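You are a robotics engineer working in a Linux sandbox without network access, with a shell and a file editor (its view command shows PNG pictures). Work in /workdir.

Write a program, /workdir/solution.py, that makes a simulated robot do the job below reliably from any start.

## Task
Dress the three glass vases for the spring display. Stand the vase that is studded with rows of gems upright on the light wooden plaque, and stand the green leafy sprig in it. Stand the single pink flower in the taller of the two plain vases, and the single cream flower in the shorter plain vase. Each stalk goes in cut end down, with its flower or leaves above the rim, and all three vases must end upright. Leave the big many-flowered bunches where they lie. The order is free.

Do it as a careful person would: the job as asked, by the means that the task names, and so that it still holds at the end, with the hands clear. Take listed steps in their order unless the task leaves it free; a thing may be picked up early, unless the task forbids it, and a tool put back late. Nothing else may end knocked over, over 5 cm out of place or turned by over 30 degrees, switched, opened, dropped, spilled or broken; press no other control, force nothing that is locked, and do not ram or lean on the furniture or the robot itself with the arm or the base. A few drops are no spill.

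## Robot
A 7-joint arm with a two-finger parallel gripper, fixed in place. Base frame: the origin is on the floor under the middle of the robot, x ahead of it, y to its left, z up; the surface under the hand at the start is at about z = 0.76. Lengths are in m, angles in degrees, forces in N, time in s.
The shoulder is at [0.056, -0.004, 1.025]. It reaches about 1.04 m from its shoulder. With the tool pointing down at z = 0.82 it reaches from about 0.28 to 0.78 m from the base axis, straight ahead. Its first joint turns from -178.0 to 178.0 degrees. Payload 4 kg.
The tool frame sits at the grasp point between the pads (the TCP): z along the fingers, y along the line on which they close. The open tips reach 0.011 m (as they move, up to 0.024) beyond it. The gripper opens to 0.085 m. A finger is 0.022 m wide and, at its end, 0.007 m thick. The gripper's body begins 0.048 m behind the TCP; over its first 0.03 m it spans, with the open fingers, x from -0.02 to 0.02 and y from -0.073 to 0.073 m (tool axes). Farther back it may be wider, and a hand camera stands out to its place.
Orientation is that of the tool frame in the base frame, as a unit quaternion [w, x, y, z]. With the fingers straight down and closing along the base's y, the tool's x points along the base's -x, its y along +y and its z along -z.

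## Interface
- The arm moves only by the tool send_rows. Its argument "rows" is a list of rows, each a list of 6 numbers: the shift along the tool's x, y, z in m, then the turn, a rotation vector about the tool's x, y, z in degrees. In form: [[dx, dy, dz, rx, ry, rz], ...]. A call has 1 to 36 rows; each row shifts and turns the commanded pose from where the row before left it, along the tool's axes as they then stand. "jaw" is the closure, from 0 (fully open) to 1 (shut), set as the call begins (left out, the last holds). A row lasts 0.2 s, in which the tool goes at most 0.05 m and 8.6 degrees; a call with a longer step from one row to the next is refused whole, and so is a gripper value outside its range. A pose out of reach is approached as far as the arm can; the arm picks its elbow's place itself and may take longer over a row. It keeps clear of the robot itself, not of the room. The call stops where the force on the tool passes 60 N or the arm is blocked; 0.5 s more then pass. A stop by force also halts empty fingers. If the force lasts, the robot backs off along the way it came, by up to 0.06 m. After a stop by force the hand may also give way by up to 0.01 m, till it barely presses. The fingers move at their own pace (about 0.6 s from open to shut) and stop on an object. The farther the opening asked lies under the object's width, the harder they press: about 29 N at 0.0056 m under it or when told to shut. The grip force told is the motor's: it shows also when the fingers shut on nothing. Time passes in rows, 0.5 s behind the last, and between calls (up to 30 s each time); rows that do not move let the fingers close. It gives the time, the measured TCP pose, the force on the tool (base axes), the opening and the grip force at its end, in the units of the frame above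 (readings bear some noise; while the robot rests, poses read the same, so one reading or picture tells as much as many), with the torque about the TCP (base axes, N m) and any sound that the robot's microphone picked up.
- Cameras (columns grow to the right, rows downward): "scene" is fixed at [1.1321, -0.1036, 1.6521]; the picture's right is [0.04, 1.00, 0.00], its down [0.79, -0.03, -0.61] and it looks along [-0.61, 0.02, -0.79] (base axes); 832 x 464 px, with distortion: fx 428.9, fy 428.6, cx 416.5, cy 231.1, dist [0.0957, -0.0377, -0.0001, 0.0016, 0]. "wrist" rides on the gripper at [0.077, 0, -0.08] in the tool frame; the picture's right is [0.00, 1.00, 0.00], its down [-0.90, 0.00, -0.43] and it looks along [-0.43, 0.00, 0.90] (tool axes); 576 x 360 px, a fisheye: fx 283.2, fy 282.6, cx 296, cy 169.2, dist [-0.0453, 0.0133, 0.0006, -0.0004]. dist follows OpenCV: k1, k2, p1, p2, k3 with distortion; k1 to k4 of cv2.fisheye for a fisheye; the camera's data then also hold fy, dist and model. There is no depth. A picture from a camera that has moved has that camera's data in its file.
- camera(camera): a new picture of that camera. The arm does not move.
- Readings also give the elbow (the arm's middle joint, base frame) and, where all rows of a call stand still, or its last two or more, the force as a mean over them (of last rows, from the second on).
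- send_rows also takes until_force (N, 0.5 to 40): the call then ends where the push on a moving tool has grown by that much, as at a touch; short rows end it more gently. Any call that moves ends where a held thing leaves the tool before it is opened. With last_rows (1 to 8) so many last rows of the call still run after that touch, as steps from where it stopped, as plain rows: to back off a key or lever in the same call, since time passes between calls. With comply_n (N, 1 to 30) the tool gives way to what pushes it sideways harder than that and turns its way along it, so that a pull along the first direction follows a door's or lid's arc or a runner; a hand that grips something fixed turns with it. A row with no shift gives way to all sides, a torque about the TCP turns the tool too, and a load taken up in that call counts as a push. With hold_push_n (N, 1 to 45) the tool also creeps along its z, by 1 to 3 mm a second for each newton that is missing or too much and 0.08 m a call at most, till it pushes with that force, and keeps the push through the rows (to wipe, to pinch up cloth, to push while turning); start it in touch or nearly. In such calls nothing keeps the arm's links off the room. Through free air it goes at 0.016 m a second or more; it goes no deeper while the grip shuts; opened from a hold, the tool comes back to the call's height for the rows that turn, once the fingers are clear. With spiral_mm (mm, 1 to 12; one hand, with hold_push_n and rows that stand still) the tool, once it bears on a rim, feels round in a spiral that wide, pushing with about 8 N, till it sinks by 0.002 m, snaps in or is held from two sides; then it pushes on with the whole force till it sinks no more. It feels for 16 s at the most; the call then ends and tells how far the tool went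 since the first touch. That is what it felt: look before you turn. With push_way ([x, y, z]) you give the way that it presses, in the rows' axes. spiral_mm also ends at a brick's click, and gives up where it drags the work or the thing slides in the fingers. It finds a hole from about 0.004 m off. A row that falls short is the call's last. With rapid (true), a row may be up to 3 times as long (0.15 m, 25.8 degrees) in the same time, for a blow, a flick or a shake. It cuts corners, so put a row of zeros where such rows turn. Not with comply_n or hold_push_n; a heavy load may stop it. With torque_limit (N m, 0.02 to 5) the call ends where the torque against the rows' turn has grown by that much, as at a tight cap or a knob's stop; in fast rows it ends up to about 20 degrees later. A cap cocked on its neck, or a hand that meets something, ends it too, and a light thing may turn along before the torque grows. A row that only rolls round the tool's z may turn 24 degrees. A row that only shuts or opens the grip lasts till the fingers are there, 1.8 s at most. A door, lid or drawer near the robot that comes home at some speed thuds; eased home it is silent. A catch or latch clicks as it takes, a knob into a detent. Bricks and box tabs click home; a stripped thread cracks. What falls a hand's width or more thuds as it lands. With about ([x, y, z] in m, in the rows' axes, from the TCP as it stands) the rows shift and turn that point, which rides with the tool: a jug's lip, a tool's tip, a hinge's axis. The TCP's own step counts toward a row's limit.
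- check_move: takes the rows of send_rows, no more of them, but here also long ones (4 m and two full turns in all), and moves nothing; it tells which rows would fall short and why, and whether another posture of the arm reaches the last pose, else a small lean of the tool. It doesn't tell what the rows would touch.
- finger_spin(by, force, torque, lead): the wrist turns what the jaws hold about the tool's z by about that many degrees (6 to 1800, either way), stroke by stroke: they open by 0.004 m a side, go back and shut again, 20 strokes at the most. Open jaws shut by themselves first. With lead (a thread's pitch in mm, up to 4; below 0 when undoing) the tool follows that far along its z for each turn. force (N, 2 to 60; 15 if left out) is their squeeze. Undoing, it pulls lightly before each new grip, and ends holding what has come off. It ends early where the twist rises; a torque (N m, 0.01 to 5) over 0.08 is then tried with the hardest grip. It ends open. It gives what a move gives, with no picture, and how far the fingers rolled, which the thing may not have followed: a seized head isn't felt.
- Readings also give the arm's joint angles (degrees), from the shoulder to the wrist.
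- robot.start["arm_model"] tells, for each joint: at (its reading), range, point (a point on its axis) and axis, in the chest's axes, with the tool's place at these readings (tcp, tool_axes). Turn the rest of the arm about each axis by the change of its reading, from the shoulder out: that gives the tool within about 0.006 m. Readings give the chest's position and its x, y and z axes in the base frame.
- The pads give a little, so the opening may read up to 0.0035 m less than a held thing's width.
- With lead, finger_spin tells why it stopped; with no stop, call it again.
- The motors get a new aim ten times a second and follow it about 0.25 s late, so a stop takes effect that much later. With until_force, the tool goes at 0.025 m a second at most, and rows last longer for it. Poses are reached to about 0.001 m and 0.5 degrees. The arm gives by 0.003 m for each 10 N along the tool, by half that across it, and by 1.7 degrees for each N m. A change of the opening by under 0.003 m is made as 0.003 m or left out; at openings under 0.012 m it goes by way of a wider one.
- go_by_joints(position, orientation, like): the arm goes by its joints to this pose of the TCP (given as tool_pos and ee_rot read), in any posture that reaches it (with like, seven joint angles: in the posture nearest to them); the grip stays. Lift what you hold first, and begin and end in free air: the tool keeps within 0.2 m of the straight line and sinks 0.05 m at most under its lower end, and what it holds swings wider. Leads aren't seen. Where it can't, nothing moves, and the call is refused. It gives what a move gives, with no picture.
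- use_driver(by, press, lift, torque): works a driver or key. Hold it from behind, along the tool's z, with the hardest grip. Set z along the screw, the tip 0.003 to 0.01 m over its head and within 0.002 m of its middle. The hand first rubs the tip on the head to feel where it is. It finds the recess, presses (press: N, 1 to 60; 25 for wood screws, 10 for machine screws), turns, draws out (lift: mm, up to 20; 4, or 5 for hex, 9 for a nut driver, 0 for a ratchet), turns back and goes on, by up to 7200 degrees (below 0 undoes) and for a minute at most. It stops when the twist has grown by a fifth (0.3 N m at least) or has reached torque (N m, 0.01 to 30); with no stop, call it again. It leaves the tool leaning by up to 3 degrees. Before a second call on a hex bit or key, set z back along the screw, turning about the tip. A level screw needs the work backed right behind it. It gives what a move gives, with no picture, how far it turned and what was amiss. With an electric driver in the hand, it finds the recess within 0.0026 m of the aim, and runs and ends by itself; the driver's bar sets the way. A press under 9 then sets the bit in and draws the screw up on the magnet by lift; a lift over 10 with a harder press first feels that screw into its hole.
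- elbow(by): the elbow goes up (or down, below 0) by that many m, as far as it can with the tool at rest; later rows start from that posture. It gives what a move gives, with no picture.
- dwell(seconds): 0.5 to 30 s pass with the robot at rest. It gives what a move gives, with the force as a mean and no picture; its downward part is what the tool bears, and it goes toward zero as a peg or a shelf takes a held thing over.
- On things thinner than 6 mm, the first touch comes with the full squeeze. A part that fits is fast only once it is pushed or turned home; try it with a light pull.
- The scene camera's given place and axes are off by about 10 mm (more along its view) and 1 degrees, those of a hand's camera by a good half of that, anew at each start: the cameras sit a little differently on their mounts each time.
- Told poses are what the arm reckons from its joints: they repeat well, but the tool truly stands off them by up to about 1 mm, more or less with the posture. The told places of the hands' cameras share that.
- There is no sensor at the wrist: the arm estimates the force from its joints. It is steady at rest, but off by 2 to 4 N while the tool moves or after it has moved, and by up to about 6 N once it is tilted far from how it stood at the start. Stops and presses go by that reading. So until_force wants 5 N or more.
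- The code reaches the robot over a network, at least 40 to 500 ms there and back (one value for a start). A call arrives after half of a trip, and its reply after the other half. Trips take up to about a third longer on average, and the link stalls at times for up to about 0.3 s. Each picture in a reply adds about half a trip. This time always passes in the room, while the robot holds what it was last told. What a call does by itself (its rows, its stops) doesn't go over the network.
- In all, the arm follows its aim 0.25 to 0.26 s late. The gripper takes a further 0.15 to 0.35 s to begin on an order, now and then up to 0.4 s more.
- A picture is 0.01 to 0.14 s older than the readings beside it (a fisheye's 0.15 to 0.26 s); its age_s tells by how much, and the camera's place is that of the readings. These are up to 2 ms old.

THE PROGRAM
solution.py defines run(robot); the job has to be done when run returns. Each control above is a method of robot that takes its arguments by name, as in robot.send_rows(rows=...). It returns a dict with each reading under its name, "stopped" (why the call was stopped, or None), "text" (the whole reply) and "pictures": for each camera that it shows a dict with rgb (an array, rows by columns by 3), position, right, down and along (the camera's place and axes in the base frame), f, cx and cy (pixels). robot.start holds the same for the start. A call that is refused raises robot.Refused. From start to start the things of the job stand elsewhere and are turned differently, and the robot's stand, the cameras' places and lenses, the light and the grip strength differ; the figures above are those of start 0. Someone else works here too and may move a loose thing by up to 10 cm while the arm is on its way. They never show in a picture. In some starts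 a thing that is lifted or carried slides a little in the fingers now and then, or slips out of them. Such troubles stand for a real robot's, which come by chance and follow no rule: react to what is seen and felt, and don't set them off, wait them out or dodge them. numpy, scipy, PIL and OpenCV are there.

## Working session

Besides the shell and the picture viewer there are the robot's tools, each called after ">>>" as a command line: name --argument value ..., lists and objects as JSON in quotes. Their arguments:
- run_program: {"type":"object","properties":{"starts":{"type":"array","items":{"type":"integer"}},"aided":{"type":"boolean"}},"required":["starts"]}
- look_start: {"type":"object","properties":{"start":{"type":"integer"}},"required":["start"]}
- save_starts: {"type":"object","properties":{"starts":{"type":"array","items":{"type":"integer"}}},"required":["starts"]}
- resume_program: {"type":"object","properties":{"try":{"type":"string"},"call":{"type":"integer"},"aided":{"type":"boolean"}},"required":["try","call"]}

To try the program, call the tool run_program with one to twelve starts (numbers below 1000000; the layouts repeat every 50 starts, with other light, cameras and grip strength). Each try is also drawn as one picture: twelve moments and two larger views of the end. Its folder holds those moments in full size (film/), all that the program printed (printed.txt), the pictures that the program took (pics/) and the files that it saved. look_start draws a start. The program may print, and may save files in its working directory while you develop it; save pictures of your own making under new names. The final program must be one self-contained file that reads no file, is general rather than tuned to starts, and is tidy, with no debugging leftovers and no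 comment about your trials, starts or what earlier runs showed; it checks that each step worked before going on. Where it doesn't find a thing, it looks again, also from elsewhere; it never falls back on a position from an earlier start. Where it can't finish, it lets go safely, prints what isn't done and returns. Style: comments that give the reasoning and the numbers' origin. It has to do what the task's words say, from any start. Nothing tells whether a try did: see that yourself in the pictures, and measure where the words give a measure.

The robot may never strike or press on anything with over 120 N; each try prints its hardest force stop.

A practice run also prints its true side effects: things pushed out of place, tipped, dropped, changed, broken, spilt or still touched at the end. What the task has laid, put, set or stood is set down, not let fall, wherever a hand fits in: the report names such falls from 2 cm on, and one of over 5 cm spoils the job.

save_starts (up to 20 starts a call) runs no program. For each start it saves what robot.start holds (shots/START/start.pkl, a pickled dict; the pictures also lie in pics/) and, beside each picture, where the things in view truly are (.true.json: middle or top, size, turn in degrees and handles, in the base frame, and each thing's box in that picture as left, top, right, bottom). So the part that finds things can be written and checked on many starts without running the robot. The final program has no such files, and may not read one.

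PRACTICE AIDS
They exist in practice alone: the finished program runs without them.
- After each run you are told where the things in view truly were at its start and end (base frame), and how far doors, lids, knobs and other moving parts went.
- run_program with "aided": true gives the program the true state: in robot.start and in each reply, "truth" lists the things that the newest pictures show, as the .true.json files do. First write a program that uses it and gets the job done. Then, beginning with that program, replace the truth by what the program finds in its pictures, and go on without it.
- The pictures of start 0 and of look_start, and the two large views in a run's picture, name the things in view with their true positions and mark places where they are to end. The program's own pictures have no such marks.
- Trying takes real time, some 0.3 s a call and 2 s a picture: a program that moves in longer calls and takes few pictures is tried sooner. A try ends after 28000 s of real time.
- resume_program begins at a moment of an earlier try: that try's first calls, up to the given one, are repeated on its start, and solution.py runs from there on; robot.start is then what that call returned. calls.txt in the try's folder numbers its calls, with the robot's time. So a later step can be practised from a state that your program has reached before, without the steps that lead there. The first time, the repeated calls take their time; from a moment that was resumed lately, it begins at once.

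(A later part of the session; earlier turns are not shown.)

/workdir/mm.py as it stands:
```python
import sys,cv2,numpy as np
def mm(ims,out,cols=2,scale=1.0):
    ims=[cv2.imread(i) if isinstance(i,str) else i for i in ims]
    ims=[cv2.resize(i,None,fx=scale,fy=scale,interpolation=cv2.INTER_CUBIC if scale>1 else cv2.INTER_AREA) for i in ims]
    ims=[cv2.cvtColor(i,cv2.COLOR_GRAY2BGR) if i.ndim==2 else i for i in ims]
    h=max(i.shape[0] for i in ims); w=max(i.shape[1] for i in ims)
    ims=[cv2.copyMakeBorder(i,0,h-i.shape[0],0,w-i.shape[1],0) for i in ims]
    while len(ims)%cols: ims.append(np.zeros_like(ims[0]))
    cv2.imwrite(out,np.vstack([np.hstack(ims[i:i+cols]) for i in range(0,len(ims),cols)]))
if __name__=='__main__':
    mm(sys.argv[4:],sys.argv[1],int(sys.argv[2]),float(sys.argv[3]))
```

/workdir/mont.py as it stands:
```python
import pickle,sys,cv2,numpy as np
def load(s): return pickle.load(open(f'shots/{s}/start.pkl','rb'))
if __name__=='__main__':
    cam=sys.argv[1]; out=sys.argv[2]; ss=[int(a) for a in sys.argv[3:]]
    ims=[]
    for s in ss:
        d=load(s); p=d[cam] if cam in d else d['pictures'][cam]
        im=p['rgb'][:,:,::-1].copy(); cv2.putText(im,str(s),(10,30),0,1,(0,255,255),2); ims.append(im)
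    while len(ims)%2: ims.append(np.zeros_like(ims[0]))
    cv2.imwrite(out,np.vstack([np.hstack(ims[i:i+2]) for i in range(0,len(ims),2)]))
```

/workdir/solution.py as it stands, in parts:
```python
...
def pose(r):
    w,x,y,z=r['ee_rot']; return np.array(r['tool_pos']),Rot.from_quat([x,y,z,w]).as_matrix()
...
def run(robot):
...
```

View /workdir/v/a.png

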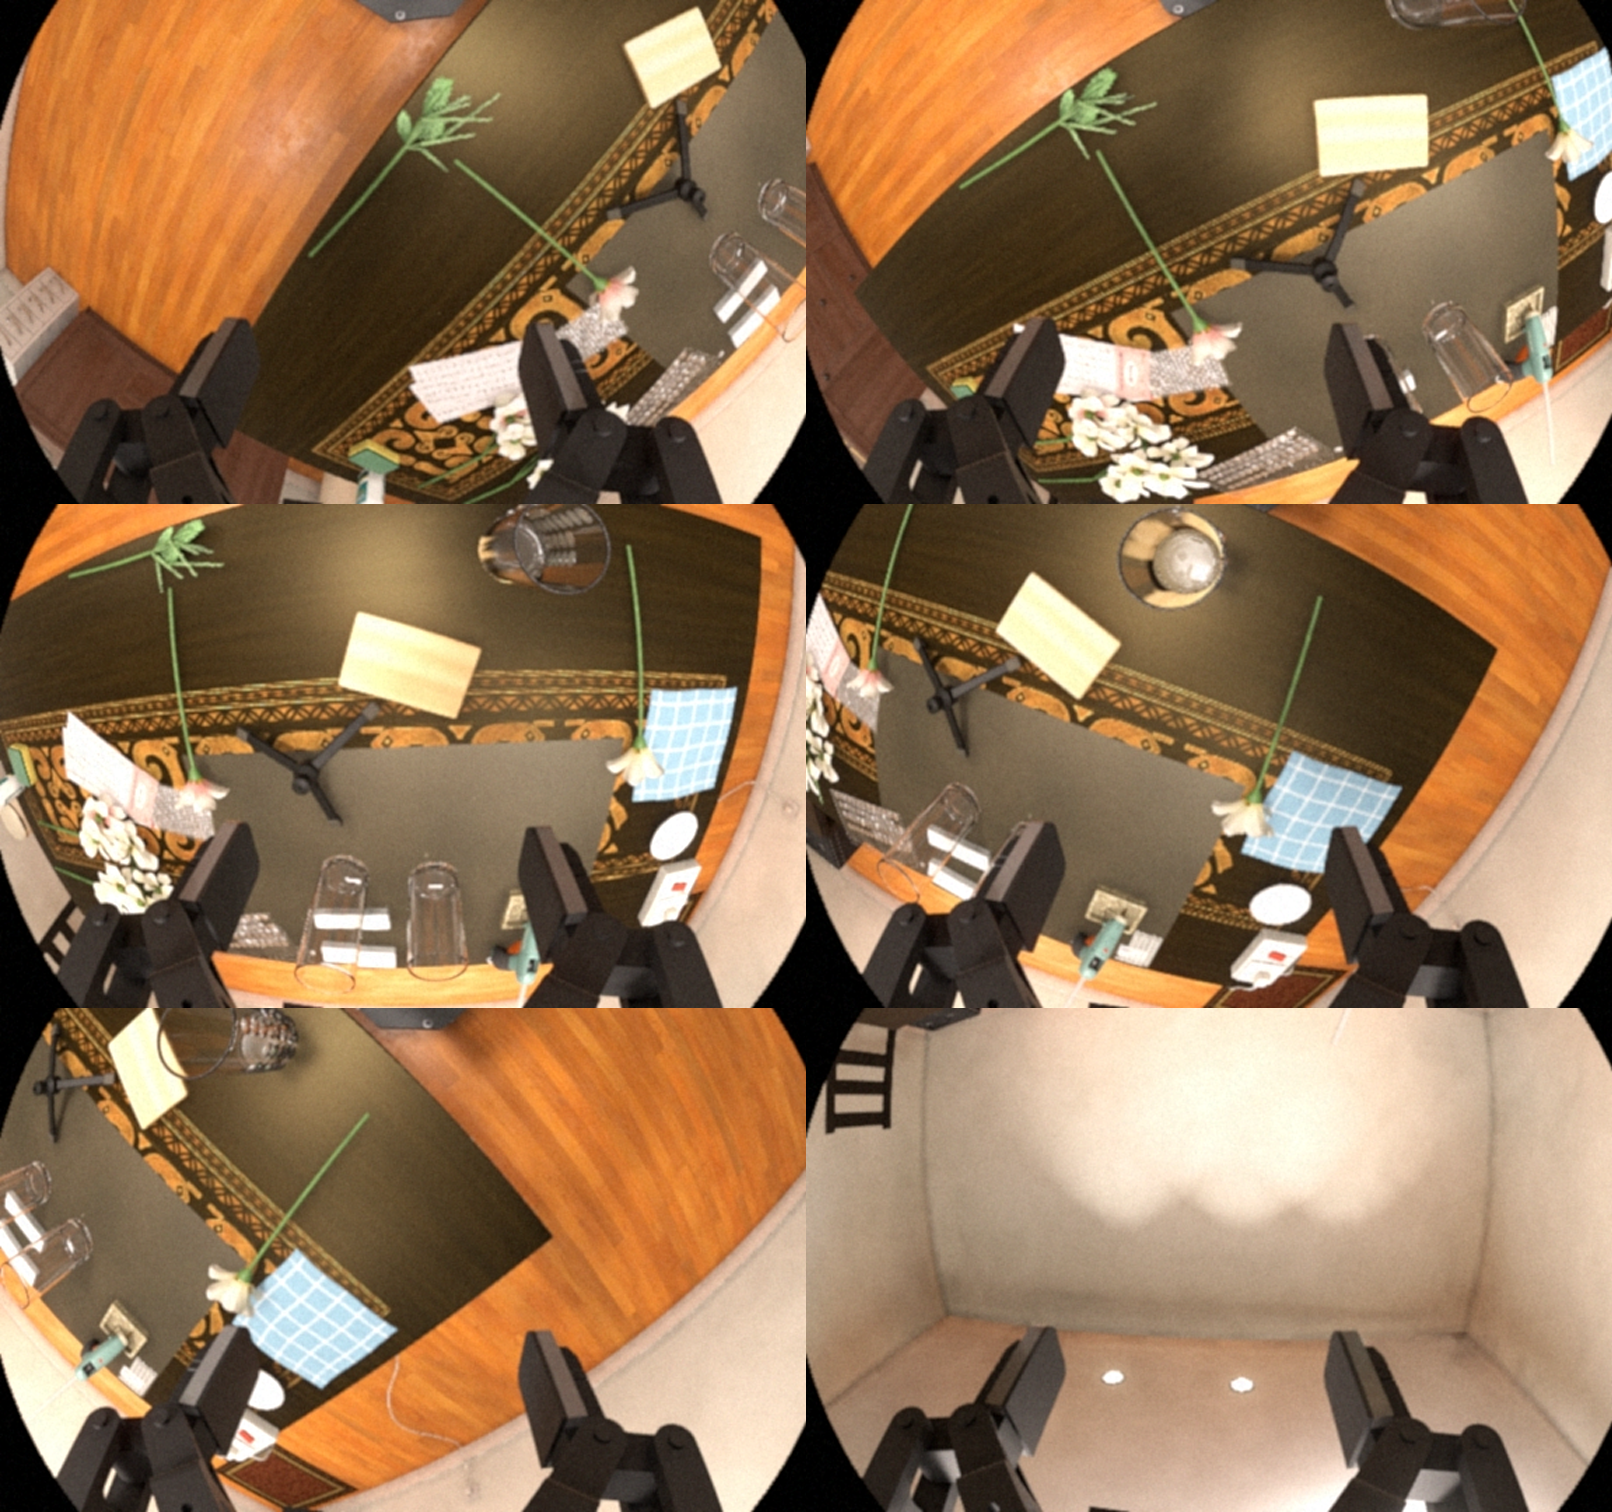

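View /workdir/runs/004_start0/film.png

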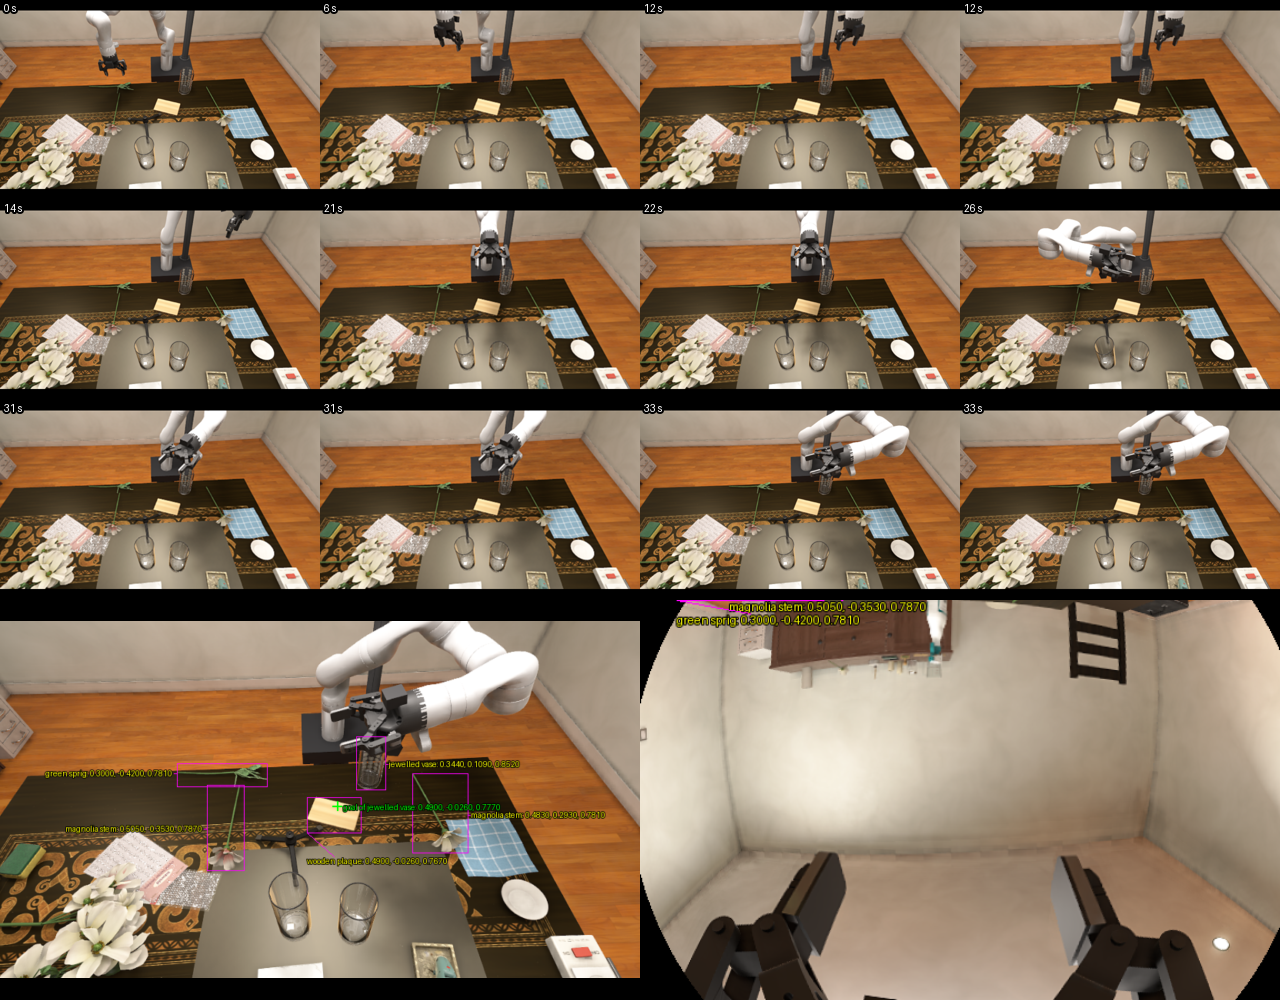

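```bash
cd /workdir; cat > parts/10_geom.py <<'E'
# ---------------------------------------------------------------- geometry

UP = np.array([0.0, 0.0, 1.0])


def unit(v):
    v = np.asarray(v, float)
    return v / np.maximum(np.linalg.norm(v, axis=-1, keepdims=True), 1e-12)


def turn(axis, degrees):
    """Rotation matrix about an axis."""
    return Rotation.from_rotvec(unit(axis) * np.radians(degrees)).as_matrix()


def heading(degrees):
    """Level unit vector at that bearing from the base's x."""
    return np.array([np.cos(np.radians(degrees)), np.sin(np.radians(degrees)), 0.0])


def bearing(v):
    return float(np.degrees(np.arctan2(v[1], v[0])))


def gap(a, b):
    """Level distance between two points."""
    return float(np.hypot(a[0] - b[0], a[1] - b[1]))


def at_height(p, z):
    return np.array([p[0], p[1], z], float)


def hand_axes(facing, lean=0.0):
    """Tool axes with the camera's side toward the bearing `facing` and the fingers
    swung that way by `lean` from straight down (90: level, camera on top)."""
    down = np.column_stack([heading(facing), -heading(facing + 90), -UP])
    return turn(down[:, 1], lean) @ down
E
cat > parts/20_cam.py <<'E'
# ---------------------------------------------------------------- cameras

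class View:
    """One picture with its lens. `mount` is a correction (shift in m, rotation vector
    in rad, camera axes) that all pictures of one camera share."""

    def __init__(self, picture, mount):
        self.rgb = np.ascontiguousarray(picture["rgb"][..., :3])
        self.lens = picture
        self.fisheye = picture.get("model") == "fisheye"
        self.told_place = np.array(picture["position"], float)
        self.told_axes = np.column_stack([picture[k] for k in ("right", "down", "along")])
        self.mount = mount

    @property
    def place(self):
        return self.told_place + self.told_axes @ self.mount[:3]

    @property
    def axes(self):
        return self.told_axes @ Rotation.from_rotvec(self.mount[3:]).as_matrix()

    def project(self, points):
        """Pixels of base-frame points; -1 for those the lens cannot see."""
        c = (np.asarray(points, float) - self.place) @ self.axes
        x, y, z = c[..., 0], c[..., 1], c[..., 2]
        k = list(self.lens.get("dist", [])) + [0.0] * 5
        if self.fisheye:
            r = np.maximum(np.hypot(x, y), 1e-9)
            t = np.arctan2(r, z)
            s = t * (1 + t**2 * (k[0] + t**2 * (k[1] + t**2 * (k[2] + t**2 * k[3])))) / r
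            u, v, seen = x * s, y * s, t < 1.4
        else:
            x, y = x / np.maximum(z, 1e-6), y / np.maximum(z, 1e-6)
            seen = (z > 0) & (x * x + y * y < 1.6)     # beyond, the polynomial folds back
            x, y = np.where(seen, x, 0), np.where(seen, y, 0)
            r2 = x * x + y * y
            s = 1 + r2 * (k[0] + r2 * (k[1] + r2 * k[4]))
            u = x * s + 2 * k[2] * x * y + k[3] * (r2 + 2 * x * x)
            v = y * s + k[2] * (r2 + 2 * y * y) + 2 * k[3] * x * y
        f = self.lens["f"]
        px = np.stack([u * f + self.lens["cx"], v * self.lens.get("fy", f) + self.lens["cy"]], -1)
        return np.where(seen[..., None], px, -1.0)

    def camera_rays(self, pixels):
        """Unit rays through the pixels, in the camera's axes."""
        f = self.lens["f"]
        K = np.array([[f, 0, self.lens["cx"]], [0, self.lens.get("fy", f), self.lens["cy"]], [0, 0, 1]])
        px = np.asarray(pixels, float).reshape(-1, 1, 2)
        undistort = cv2.fisheye.undistortPoints if self.fisheye else cv2.undistortPoints
        flat = undistort(px, K, np.array(self.lens.get("dist", [0.0] * 4), float)).reshape(-1, 2)
        return unit(np.column_stack([flat, np.ones(len(flat))]))

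    def hit(self, rays, z):
        """Where rays (camera axes) meet the level z."""
        d, o = rays @ self.axes.T, self.place
        return o + d * ((z - o[2]) / np.minimum(d[:, 2], -1e-3))[:, None]
E
cat > parts/40_kin.py <<'E'
# ---------------------------------------------------------------- the arm's kinematics

class Kinematics:
    """Forward and inverse kinematics from robot.start["arm_model"], for many postures at once."""

    def __init__(self, start):
        model = start["arm_model"]
        origin, chest = np.array(start["chest position"]), np.array(start["chest axes"])
        self.zero = np.array(model["at"], float)
        self.low, self.high = np.array(model["range"], float).T
        self.points = origin + np.array(model["point"]) @ chest
        self.axes = unit(np.array(model["axis"]) @ chest)
        self.tcp = origin + np.array(model["tcp"]) @ chest
        self.tool = Rotation.from_matrix((np.array(model["tool_axes"]) @ chest).T).as_matrix()

    def forward(self, q):
        """TCP, tool axes, and each joint's point and axis, for rows of joint angles."""
        change = np.radians(np.atleast_2d(q) - self.zero)
        R, t = np.tile(np.eye(3), (len(change), 1, 1)), np.zeros((len(change), 3))
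        points, axes = [], []
        for j, (point, axis) in enumerate(zip(self.points, self.axes)):
            points.append(R @ point + t)
            axes.append(R @ axis)
            R = R @ Rotation.from_rotvec(change[:, j, None] * axis).as_matrix()
            t = points[-1] - R @ point
        return R @ self.tcp + t, R @ self.tool, np.stack(points, 1), np.stack(axes, 1)

    def inverse(self, p, R, seeds, rounds=40):
        """Damped least squares from each seed; the postures and which of them reach the pose."""
        q = np.array(np.atleast_2d(seeds), float)
        for _ in range(rounds + 1):
            tcp, tool, points, axes = self.forward(q)
            twist = Rotation.from_matrix(R @ tool.transpose(0, 2, 1)).as_rotvec()
            miss = np.hstack([p - tcp, 0.3 * twist])          # 0.3 m: wrist to TCP
            reached = np.linalg.norm(miss, axis=1) < 5e-4
            if reached.all():
                break
            J = np.concatenate([np.cross(axes, tcp[:, None] - points), 0.3 * axes], 2)
            JJ = J.transpose(0, 2, 1) @ J + 2e-4 * np.eye(6)
            step = np.degrees(J @ np.linalg.solve(JJ, miss[..., None]))[..., 0]
            step *= np.minimum(1, 25 / np.maximum(np.abs(step).max(1, keepdims=True), 1e-9))
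            q = np.where(reached[:, None], q, np.clip(q + step, self.low, self.high))
        return q, reached

    def margin(self, q):
        """Degrees to the nearest end of a joint's range."""
        return np.minimum(q - self.low, self.high - q).min(-1)
E
cat > parts/00_head.py <<'E'
import cv2
import numpy as np
from scipy import ndimage
from scipy.optimize import least_squares, minimize
from scipy.spatial.transform import Rotation

E
cat > build.sh <<'E'
#!/bin/bash
# joins the parts; $1 = optional tail with a development run()
cd /workdir; python3 - "$@" <<'P'
import glob,sys
t='\n\n'.join(open(f).read().rstrip()+'\n' for f in sorted(glob.glob('parts/*.py')))
open('lib.py','w').write(t)
if len(sys.argv)>1:
    open('solution.py','w').write(t+('' if sys.argv[1]=='final' else '\n\n'+open(sys.argv[1]).read()))
P
E
chmod +x build.sh; ./build.sh; python3 - <<'E'
from lib import *
import pickle
from mont import load
from mm import mm
log=pickle.load(open('runs/004_start0/log.pkl','rb'))
K=Kinematics(log[0])
for r,x in log[1:]:
    p,R,pts,ax=K.forward(r['joint angles']); w,a,b,c=r['ee_rot']
    print(np.round(p[0]-r['tool_pos'],4),np.round(Rotation.from_matrix(R[0].T@Rotation.from_quat([a,b,c,w]).as_matrix()).as_rotvec(degrees=True),2))
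print(np.round(K.forward(np.zeros(7))[2],3),np.round(K.forward(np.zeros(7))[1],2),np.round(K.forward(np.zeros(7))[3],2))
ims=[]
for s in (8,9,7,17):
    d=load(s); v=View(d['pictures']['scene'],np.zeros(6)); p=np.array(d['tool_pos']); R=np.diag([-1.,1,-1])
    c=v.project(p+[0,0,0.08]).astype(int); im=cv2.copyMakeBorder(v.rgb[:,:,::-1],100,100,100,100,0)[c[1]:c[1]+200,c[0]:c[0]+200]
    im=cv2.resize(im,None,fx=4,fy=4,interpolation=cv2.INTER_CUBIC); im=(255*(im/255.)**0.6).astype(np.uint8)
    for x in np.arange(-0.1,0.11,0.02):
        for z in np.arange(-0.2,0.03,0.02):
            u=(v.project(p+R@[x,0,z])-c+100+.5)*4; cv2.circle(im,tuple(u.astype(int)),2,(0,0,255) if abs(x)<1e-3 or abs(z)<1e-3 else (0,255,0),-1)
    ims.append(im)
mm(ims[:2],'v/a.png')
for s in range(40):
    d=load(s); v=View(d['pictures']['scene'],np.zeros(6)); h=v.hit(np.array([[0,0,1.]]),0.76)[0]
    import json
    az=[bearing(t['centre']) for t in json.load(open(f'shots/{s}/pics/000_scene.true.json'))['things'] if t['name'] in('green sprig','magnolia stem')]
    print(s,np.round(h[:2],2),round(bearing(h)),round(min(az)),round(max(az)),end=' | ')
E
```

```text
[-0.0002 -0.0002  0.0002] [ 0.02  0.13 -0.03]
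[-0.0002  0.0003 -0.0002] [-0.   -0.09  0.02]
[-0.0003  0.0001 -0.0003] [ 0.08 -0.11 -0.06]
[-0.0003  0.0002 -0.0001] [ 0.05 -0.03  0.05]
[ 0.0005 -0.0005  0.0002] [-0.06  0.03 -0.13]
[ 0.0005 -0.0005  0.0002] [-0.06  0.03 -0.13]
[-0.      0.0006 -0.0003] [-0.04 -0.07  0.01]
[-0.      0.0006 -0.0003] [-0.04 -0.07  0.01]
[-0.0002 -0.0005 -0.    ] [-0.14 -0.05  0.01]
[ 0.0002  0.0002 -0.    ] [-0.07  0.03 -0.02]
[[[ 6.000e-02 -0.000e+00  8.960e-01]
  [ 6.000e-02 -5.000e-03  1.025e+00]
  [ 6.000e-02 -1.200e-02  1.235e+00]
  [ 6.000e-02 -5.000e-03  1.446e+00]
  [ 6.000e-02  1.000e-03  1.654e+00]
  [ 6.000e-02  1.000e-03  1.760e+00]
  [ 6.000e-02  1.000e-03  1.927e+00]]] [[[-1. -0.  0.]
  [ 0. -1.  0.]
  [ 0.  0.  1.]]] [[[ 0.  0.  1.]
  [ 0.  1.  0.]
  [ 0.  0. -1.]
  [ 0.  1. -0.]
  [-0. -0. -1.]
  [ 0.  1. -0.]
  [-0. -0. -1.]]]Traceback (most recent call last):
  File "<stdin>", line 15, in <module>
cv2.error: OpenCV(4.12.0) /io/opencv/modules/imgproc/src/resize.cpp:4208: error: (-215:Assertion failed) !ssize.empty() in function 'resize'
```

View /workdir/v/a.png

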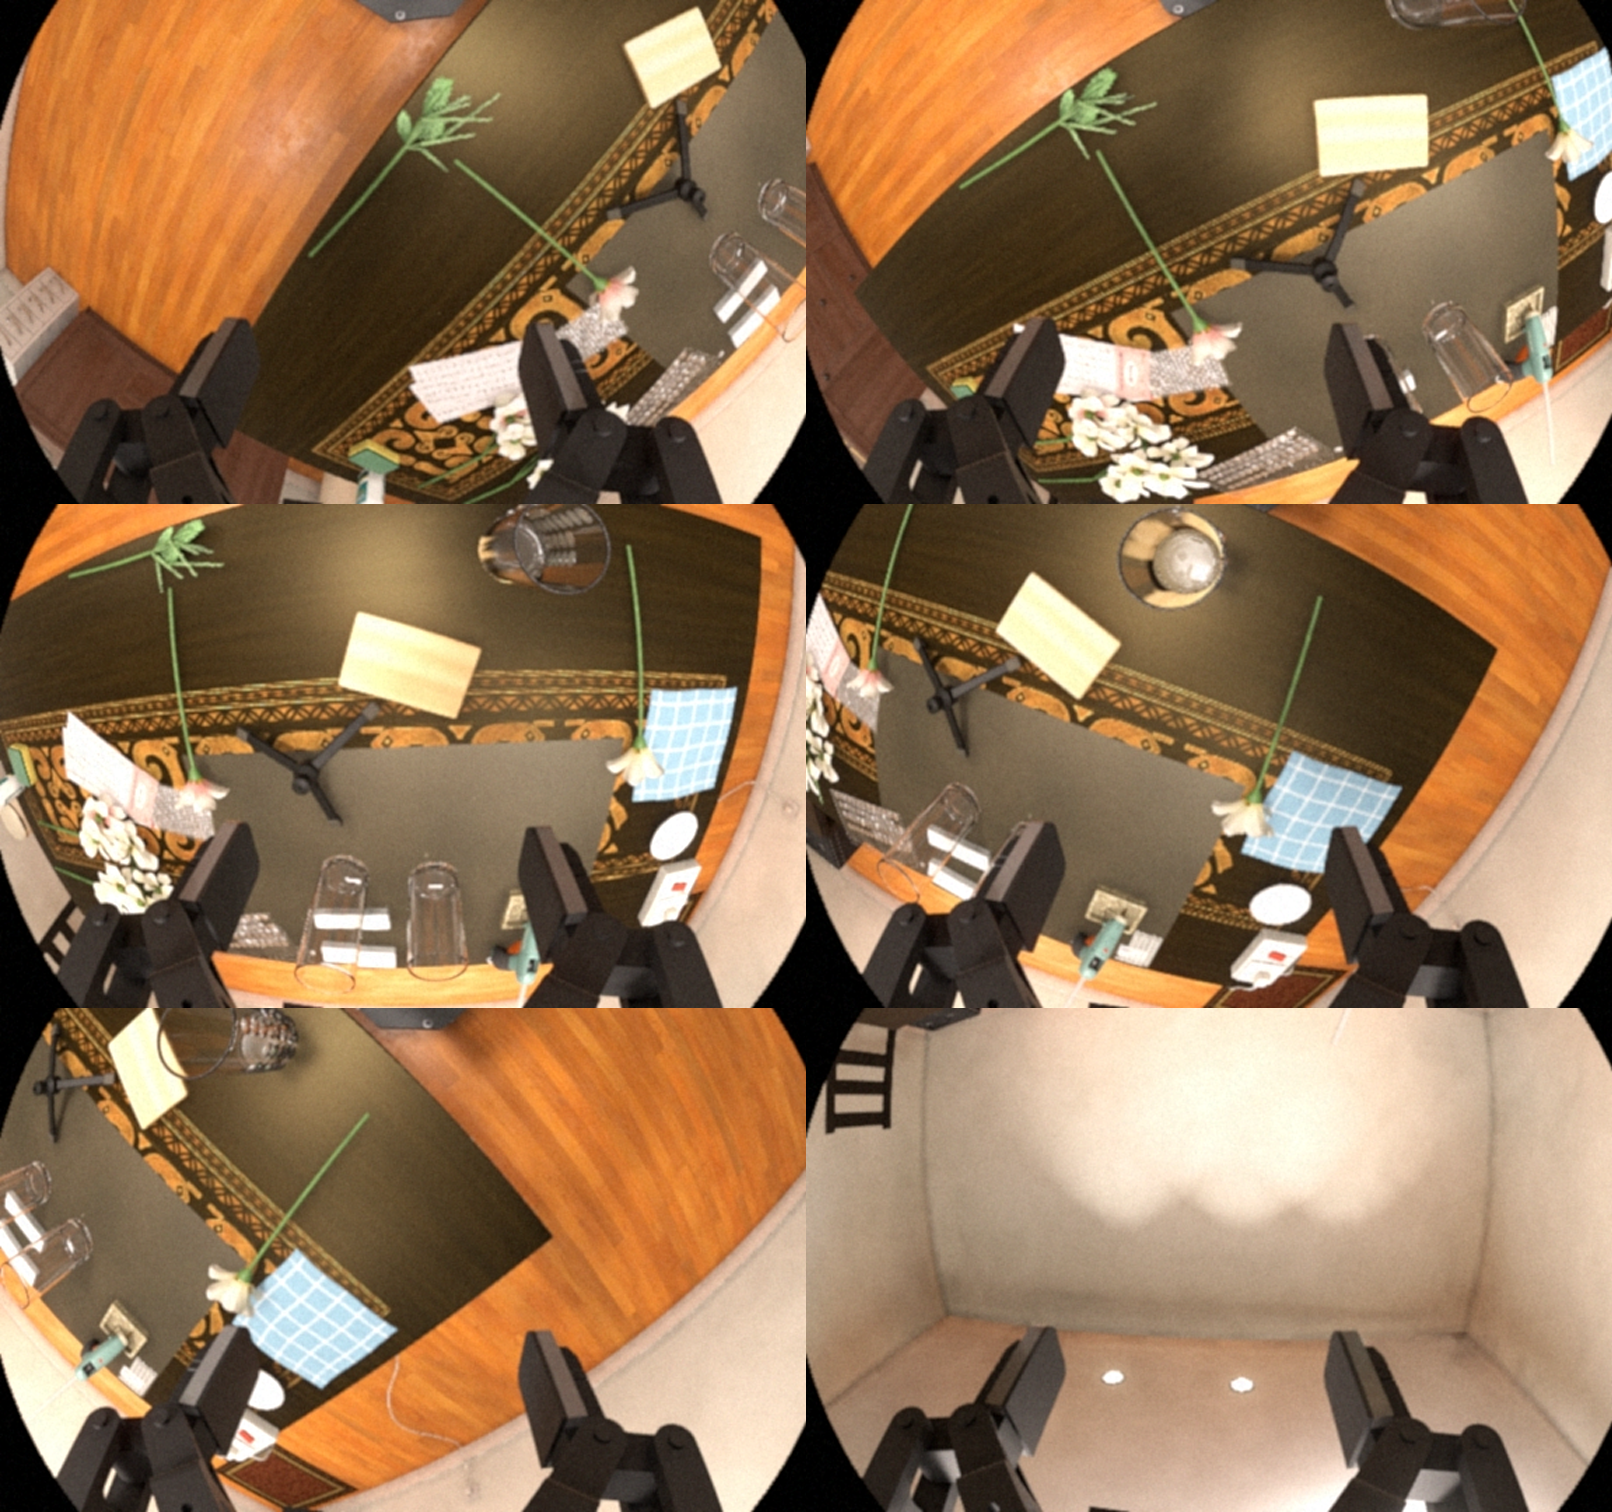

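```bash
cd /workdir; rm v/a.png; python3 - <<'E'
from lib import *
import pickle,json
from mont import load
from mm import mm
ims=[]
for s in (8,7):
    d=load(s); v=View(d['pictures']['scene'],np.zeros(6)); p=np.array(d['tool_pos']); R=np.diag([-1.,1,-1])
    c=v.project(p+[0,0,0.08]).astype(int); im=cv2.copyMakeBorder(v.rgb[:,:,::-1],100,100,100,100,0)[c[1]:c[1]+200,c[0]:c[0]+200]
    im=cv2.resize(im,None,fx=3.5,fy=3.5,interpolation=cv2.INTER_CUBIC); im=(255*(im/255.)**0.6).astype(np.uint8)
    for x in np.arange(-0.1,0.11,0.02):
        for z in np.arange(-0.2,0.03,0.02):
            u=(v.project(p+R@[x,0,z])-c+100+.5)*3.5; cv2.circle(im,tuple(u.astype(int).tolist()),2,(0,0,255) if abs(x)<1e-3 or abs(z)<1e-3 else (0,255,0),-1)
    ims.append(im)
mm(ims[:2],'v/a.png')
for s in range(40):
    d=load(s); v=View(d['pictures']['scene'],np.zeros(6)); h=v.hit(np.array([[0,0,1.]]),0.76)[0]
    az=[bearing(t['centre']) for t in json.load(open(f'shots/{s}/pics/000_scene.true.json'))['things'] if t['name'] in('green sprig','magnolia stem')]
    print(s,np.round(h[:2],2),round(bearing(h)),round(min(az)),round(max(az)),end=' | ')
print()
for s,px in ((8,(655,190)),(0,(481,124)),(2,(601,717-464)),(15,(1497-832,622-464)),(17,(1444-832,1190-928))):
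    v=View(load(s)['pictures']['scene'],np.zeros(6)); print(s,[np.round(v.hit(v.camera_rays([px]),z)[0],3) for z in (0.74,)])
E
```

```text
0 [ 0.44 -0.08] -10 -54 31 | 1 [ 0.47 -0.11] -13 -60 22 | 2 [0.36 0.25] 35 -8 69 | 3 [ 0.46 -0.14] -17 -57 31 | 4 [0.43 0.39] 42 -5 74 | 5 [ 0.47 -0.05] -6 -62 29 | 6 [0.44 0.29] 33 -5 68 | 7 [0.44 0.31] 35 -11 65 | 8 [0.44 0.22] 27 -14 65 | 9 [0.39 0.32] 39 -8 69 | 10 [0.48 0.31] 33 -7 63 | 11 [ 0.53 -0.17] -17 -64 22 | 12 [0.4  0.29] 36 -8 69 | 13 [0.39 0.3 ] 37 -1 72 | 14 [ 0.41 -0.07] -10 -57 27 | 15 [ 0.47 -0.11] -13 -60 22 | 16 [ 0.47 -0.16] -19 -62 29 | 17 [0.36 0.24] 34 -8 69 | 18 [0.45 0.25] 29 -11 65 | 19 [0.48 0.31] 33 -11 65 | 20 [0.39 0.31] 39 -5 74 | 21 [0.49 0.32] 34 -13 63 | 22 [ 0.4  -0.17] -23 -60 22 | 23 [0.5  0.26] 27 -14 69 | 24 [ 0.32 -0.31] -44 -92 -6 | 25 [ 0.44 -0.03] -3 -54 31 | 26 [0.45 0.24] 28 -11 65 | 27 [ 0.43 -0.09] -12 -57 27 | 28 [0.5  0.26] 28 -7 63 | 29 [0.39 0.25] 32 -8 69 | 30 [ 0.5  -0.11] -13 -60 22 | 31 [0.41 0.29] 35 -1 72 | 32 [0.45 0.32] 35 -8 69 | 33 [0.52 0.11] 12 -36 46 | 34 [ 0.4  -0.11] -15 -57 27 | 35 [0.44 0.28] 32 -11 65 | 36 [0.42 0.25] 31 -8 69 | 37 [0.43 0.24] 29 -8 69 | 38 [0.48 0.26] 28 -16 69 | 39 [ 0.5  -0.17] -18 -60 22 | 
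8 [array([-0.046,  0.157,  0.74 ])]
0 [array([-0.012,  0.149,  0.74 ])]
2 [array([-0.064,  0.184,  0.74 ])]
15 [array([-0.079,  0.174,  0.74 ])]
17 [array([-0.041,  0.182,  0.74 ])]
```

View /workdir/v/a.png

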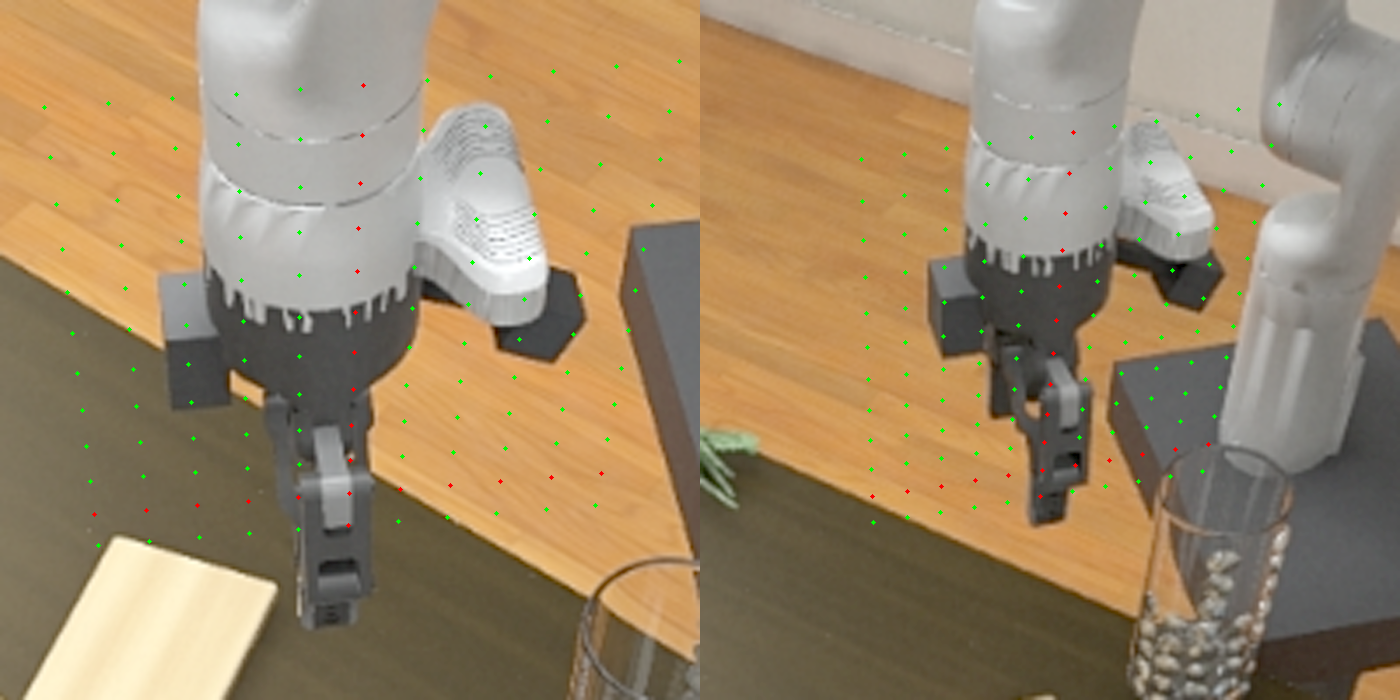

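```bash
cd /workdir; cat > dev_survey.py <<'E'
import pickle,time
def run(robot):
    K=Kinematics(robot.start); r=robot.start; log=[('start',r,r)]
    def pic(c): log.append((c,r,robot.camera(camera=c)))
    r=robot.send_rows(rows=[[0,0,-(1.17-r['tool_pos'][2])/5,0,0,0]]*5)
    v=View(robot.start['pictures']['scene'],np.zeros(6)); c=bearing(v.hit(np.array([[0,0,1.]]),0.76)[0])
    poses=[(-45,0.47,1.17,15,-20),(-15,0.45,1.20,10,35),(15,0.45,1.14,20,-35),(45,0.47,1.17,15,20),
           (42,0.72,1.22,35,-15),(14,0.76,1.20,40,20),(-14,0.76,1.24,35,-20),(-42,0.72,1.20,30,15)]
    for da,rad,z,lean,tw in poses:
        a=c+da; p=at_height(rad*heading(a),z); R=hand_axes(a+tw,lean)
        q,ok=K.inverse(p,R,[a,20,0,60,0,70,0]); w=Rotation.from_matrix(R).as_quat()
        t=time.time()
        r=robot.go_by_joints(position=p.tolist(),orientation=[w[3],w[0],w[1],w[2]],like=q[0].tolist())
        print(ok,np.round(q[0]),np.round(r['joint angles']-q[0],1),r['clock'],r['stopped'],round(time.time()-t,1))
        pic('wrist')
        if abs(da)==45: pic('scene')
    pickle.dump(log,open('log.pkl','wb'))
E
./build.sh dev_survey.py
```

```text
(no output)
```

>>> run_program --starts '[2]' --aided true

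```text
start 2: the program ran to its end; ended at 39 s after 19 calls; force stops 0; side effects: none; picture: runs/005_start2/film.png
truly, at the start (base frame, m): jewelled vase middle [0.228, 0.364, 0.852], turned -173.0 degrees; wooden plaque middle [0.507, 0.19, 0.767], turned -56.0 degrees; magnolia stem middle [0.205, 0.548, 0.781], turned 134.0 degrees; magnolia stem middle [0.677, 0.108, 0.787], turned -118.0 degrees; tall vase top [0.481, 0.516, 0.777], turned 86.0 degrees; green sprig middle [0.58, -0.085, 0.781], turned -45.0 degrees; gem vase top [0.225, 0.366, 0.776], turned -173.0 degrees; table tripod middle [0.622, 0.318, 0.827], turned 53.0 degrees; tripod leg middle [0.551, 0.327, 0.786], turned to -0.0 degrees (shut 0.0, open 62.0); tripod leg middle [0.65, 0.251, 0.786], turned to -0.0 degrees (shut 0.0, open 62.0)
truly, at the end (base frame, m): jewelled vase middle [0.228, 0.364, 0.852], turned -173.0 degrees; wooden plaque middle [0.507, 0.19, 0.767], turned -56.0 degrees; magnolia stem middle [0.205, 0.548, 0.781], turned 134.0 degrees; short vase top [0.467, 0.694, 0.777], turned 0.0 degrees; magnolia stem middle [0.677, 0.108, 0.787], turned -118.0 degrees; tall vase top [0.481, 0.516, 0.777], turned 86.0 degrees; green sprig middle [0.58, -0.085, 0.781], turned -45.0 degrees
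truly, parts that move: tripod leg turns from 0 (shut) to 62 (open) degrees: -0 at the start, -0 to -0 on the way, -0 at the end; tripod leg turns from 0 (shut) to 62 (open) degrees: -0 at the start, -0 to -0 on the way, -0 at the end; tripod leg turns from 0 (shut) to 62 (open) degrees: -0 at the start, -0 to -0 on the way, -0 at the end; loaded glue stick slides from 0 (shut) to 95 (open) mm: 0 at the start, 0 to 0 on the way, 0 at the end
[ True] [ -3.   3.   4.  83.   6.  81. -23.] [-8.9  0.3 -9.8 -0.3  0.9  0.1 -0.7] 10.9 None 2.1
[ True] [12.  6. -8. 73. -5. 93. 35.] [-4.1  0.3 -5.1 -0.2  0.7 -0.1 -0.5] 15.2 None 0.8
[ True] [ 71.   4.   3.  89.  16.  76. -55.] [-2.1  0.2 -2.4 -0.3  0.2  0.5 -0.3] 20.8 None 1.3
[ True] [79. 10. -7. 74. -2. 81. 14.] [-3.3  0.3 -4.5 -0.4  1.4  0.2 -1. ] 25.4 None 1.1
[ True] [ 90.  37.   5.  33.  11.  79. -23.] [-0.6  0.5 -1.9 -1.1  1.4  0.9 -0.4] 28.6 None 0.8
[ True] [ 43.  33.  -8.  47. -10.  63.  22.] [-1.2  0.2 -2.8 -0.1  2.1  0.  -1.2] 31.9 None 0.8
[ True] [ 32.  38.   7.  25.  10.  85. -24.] [ 0.5 -0.1  2.8  0.2 -2.5 -0.3  0.7] 35.3 None 0.8
[ True] [-14.  30.  -4.  46.  -8.  76.  19.] [ 0.4 -0.1  0.6  0.  -0.1 -0.  -0.1] 38.6 None 0.8
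```

```bash
cd /workdir; sed -i '/print(ok/d' dev_survey.py; ./build.sh dev_survey.py
```

```text
(no output)
```

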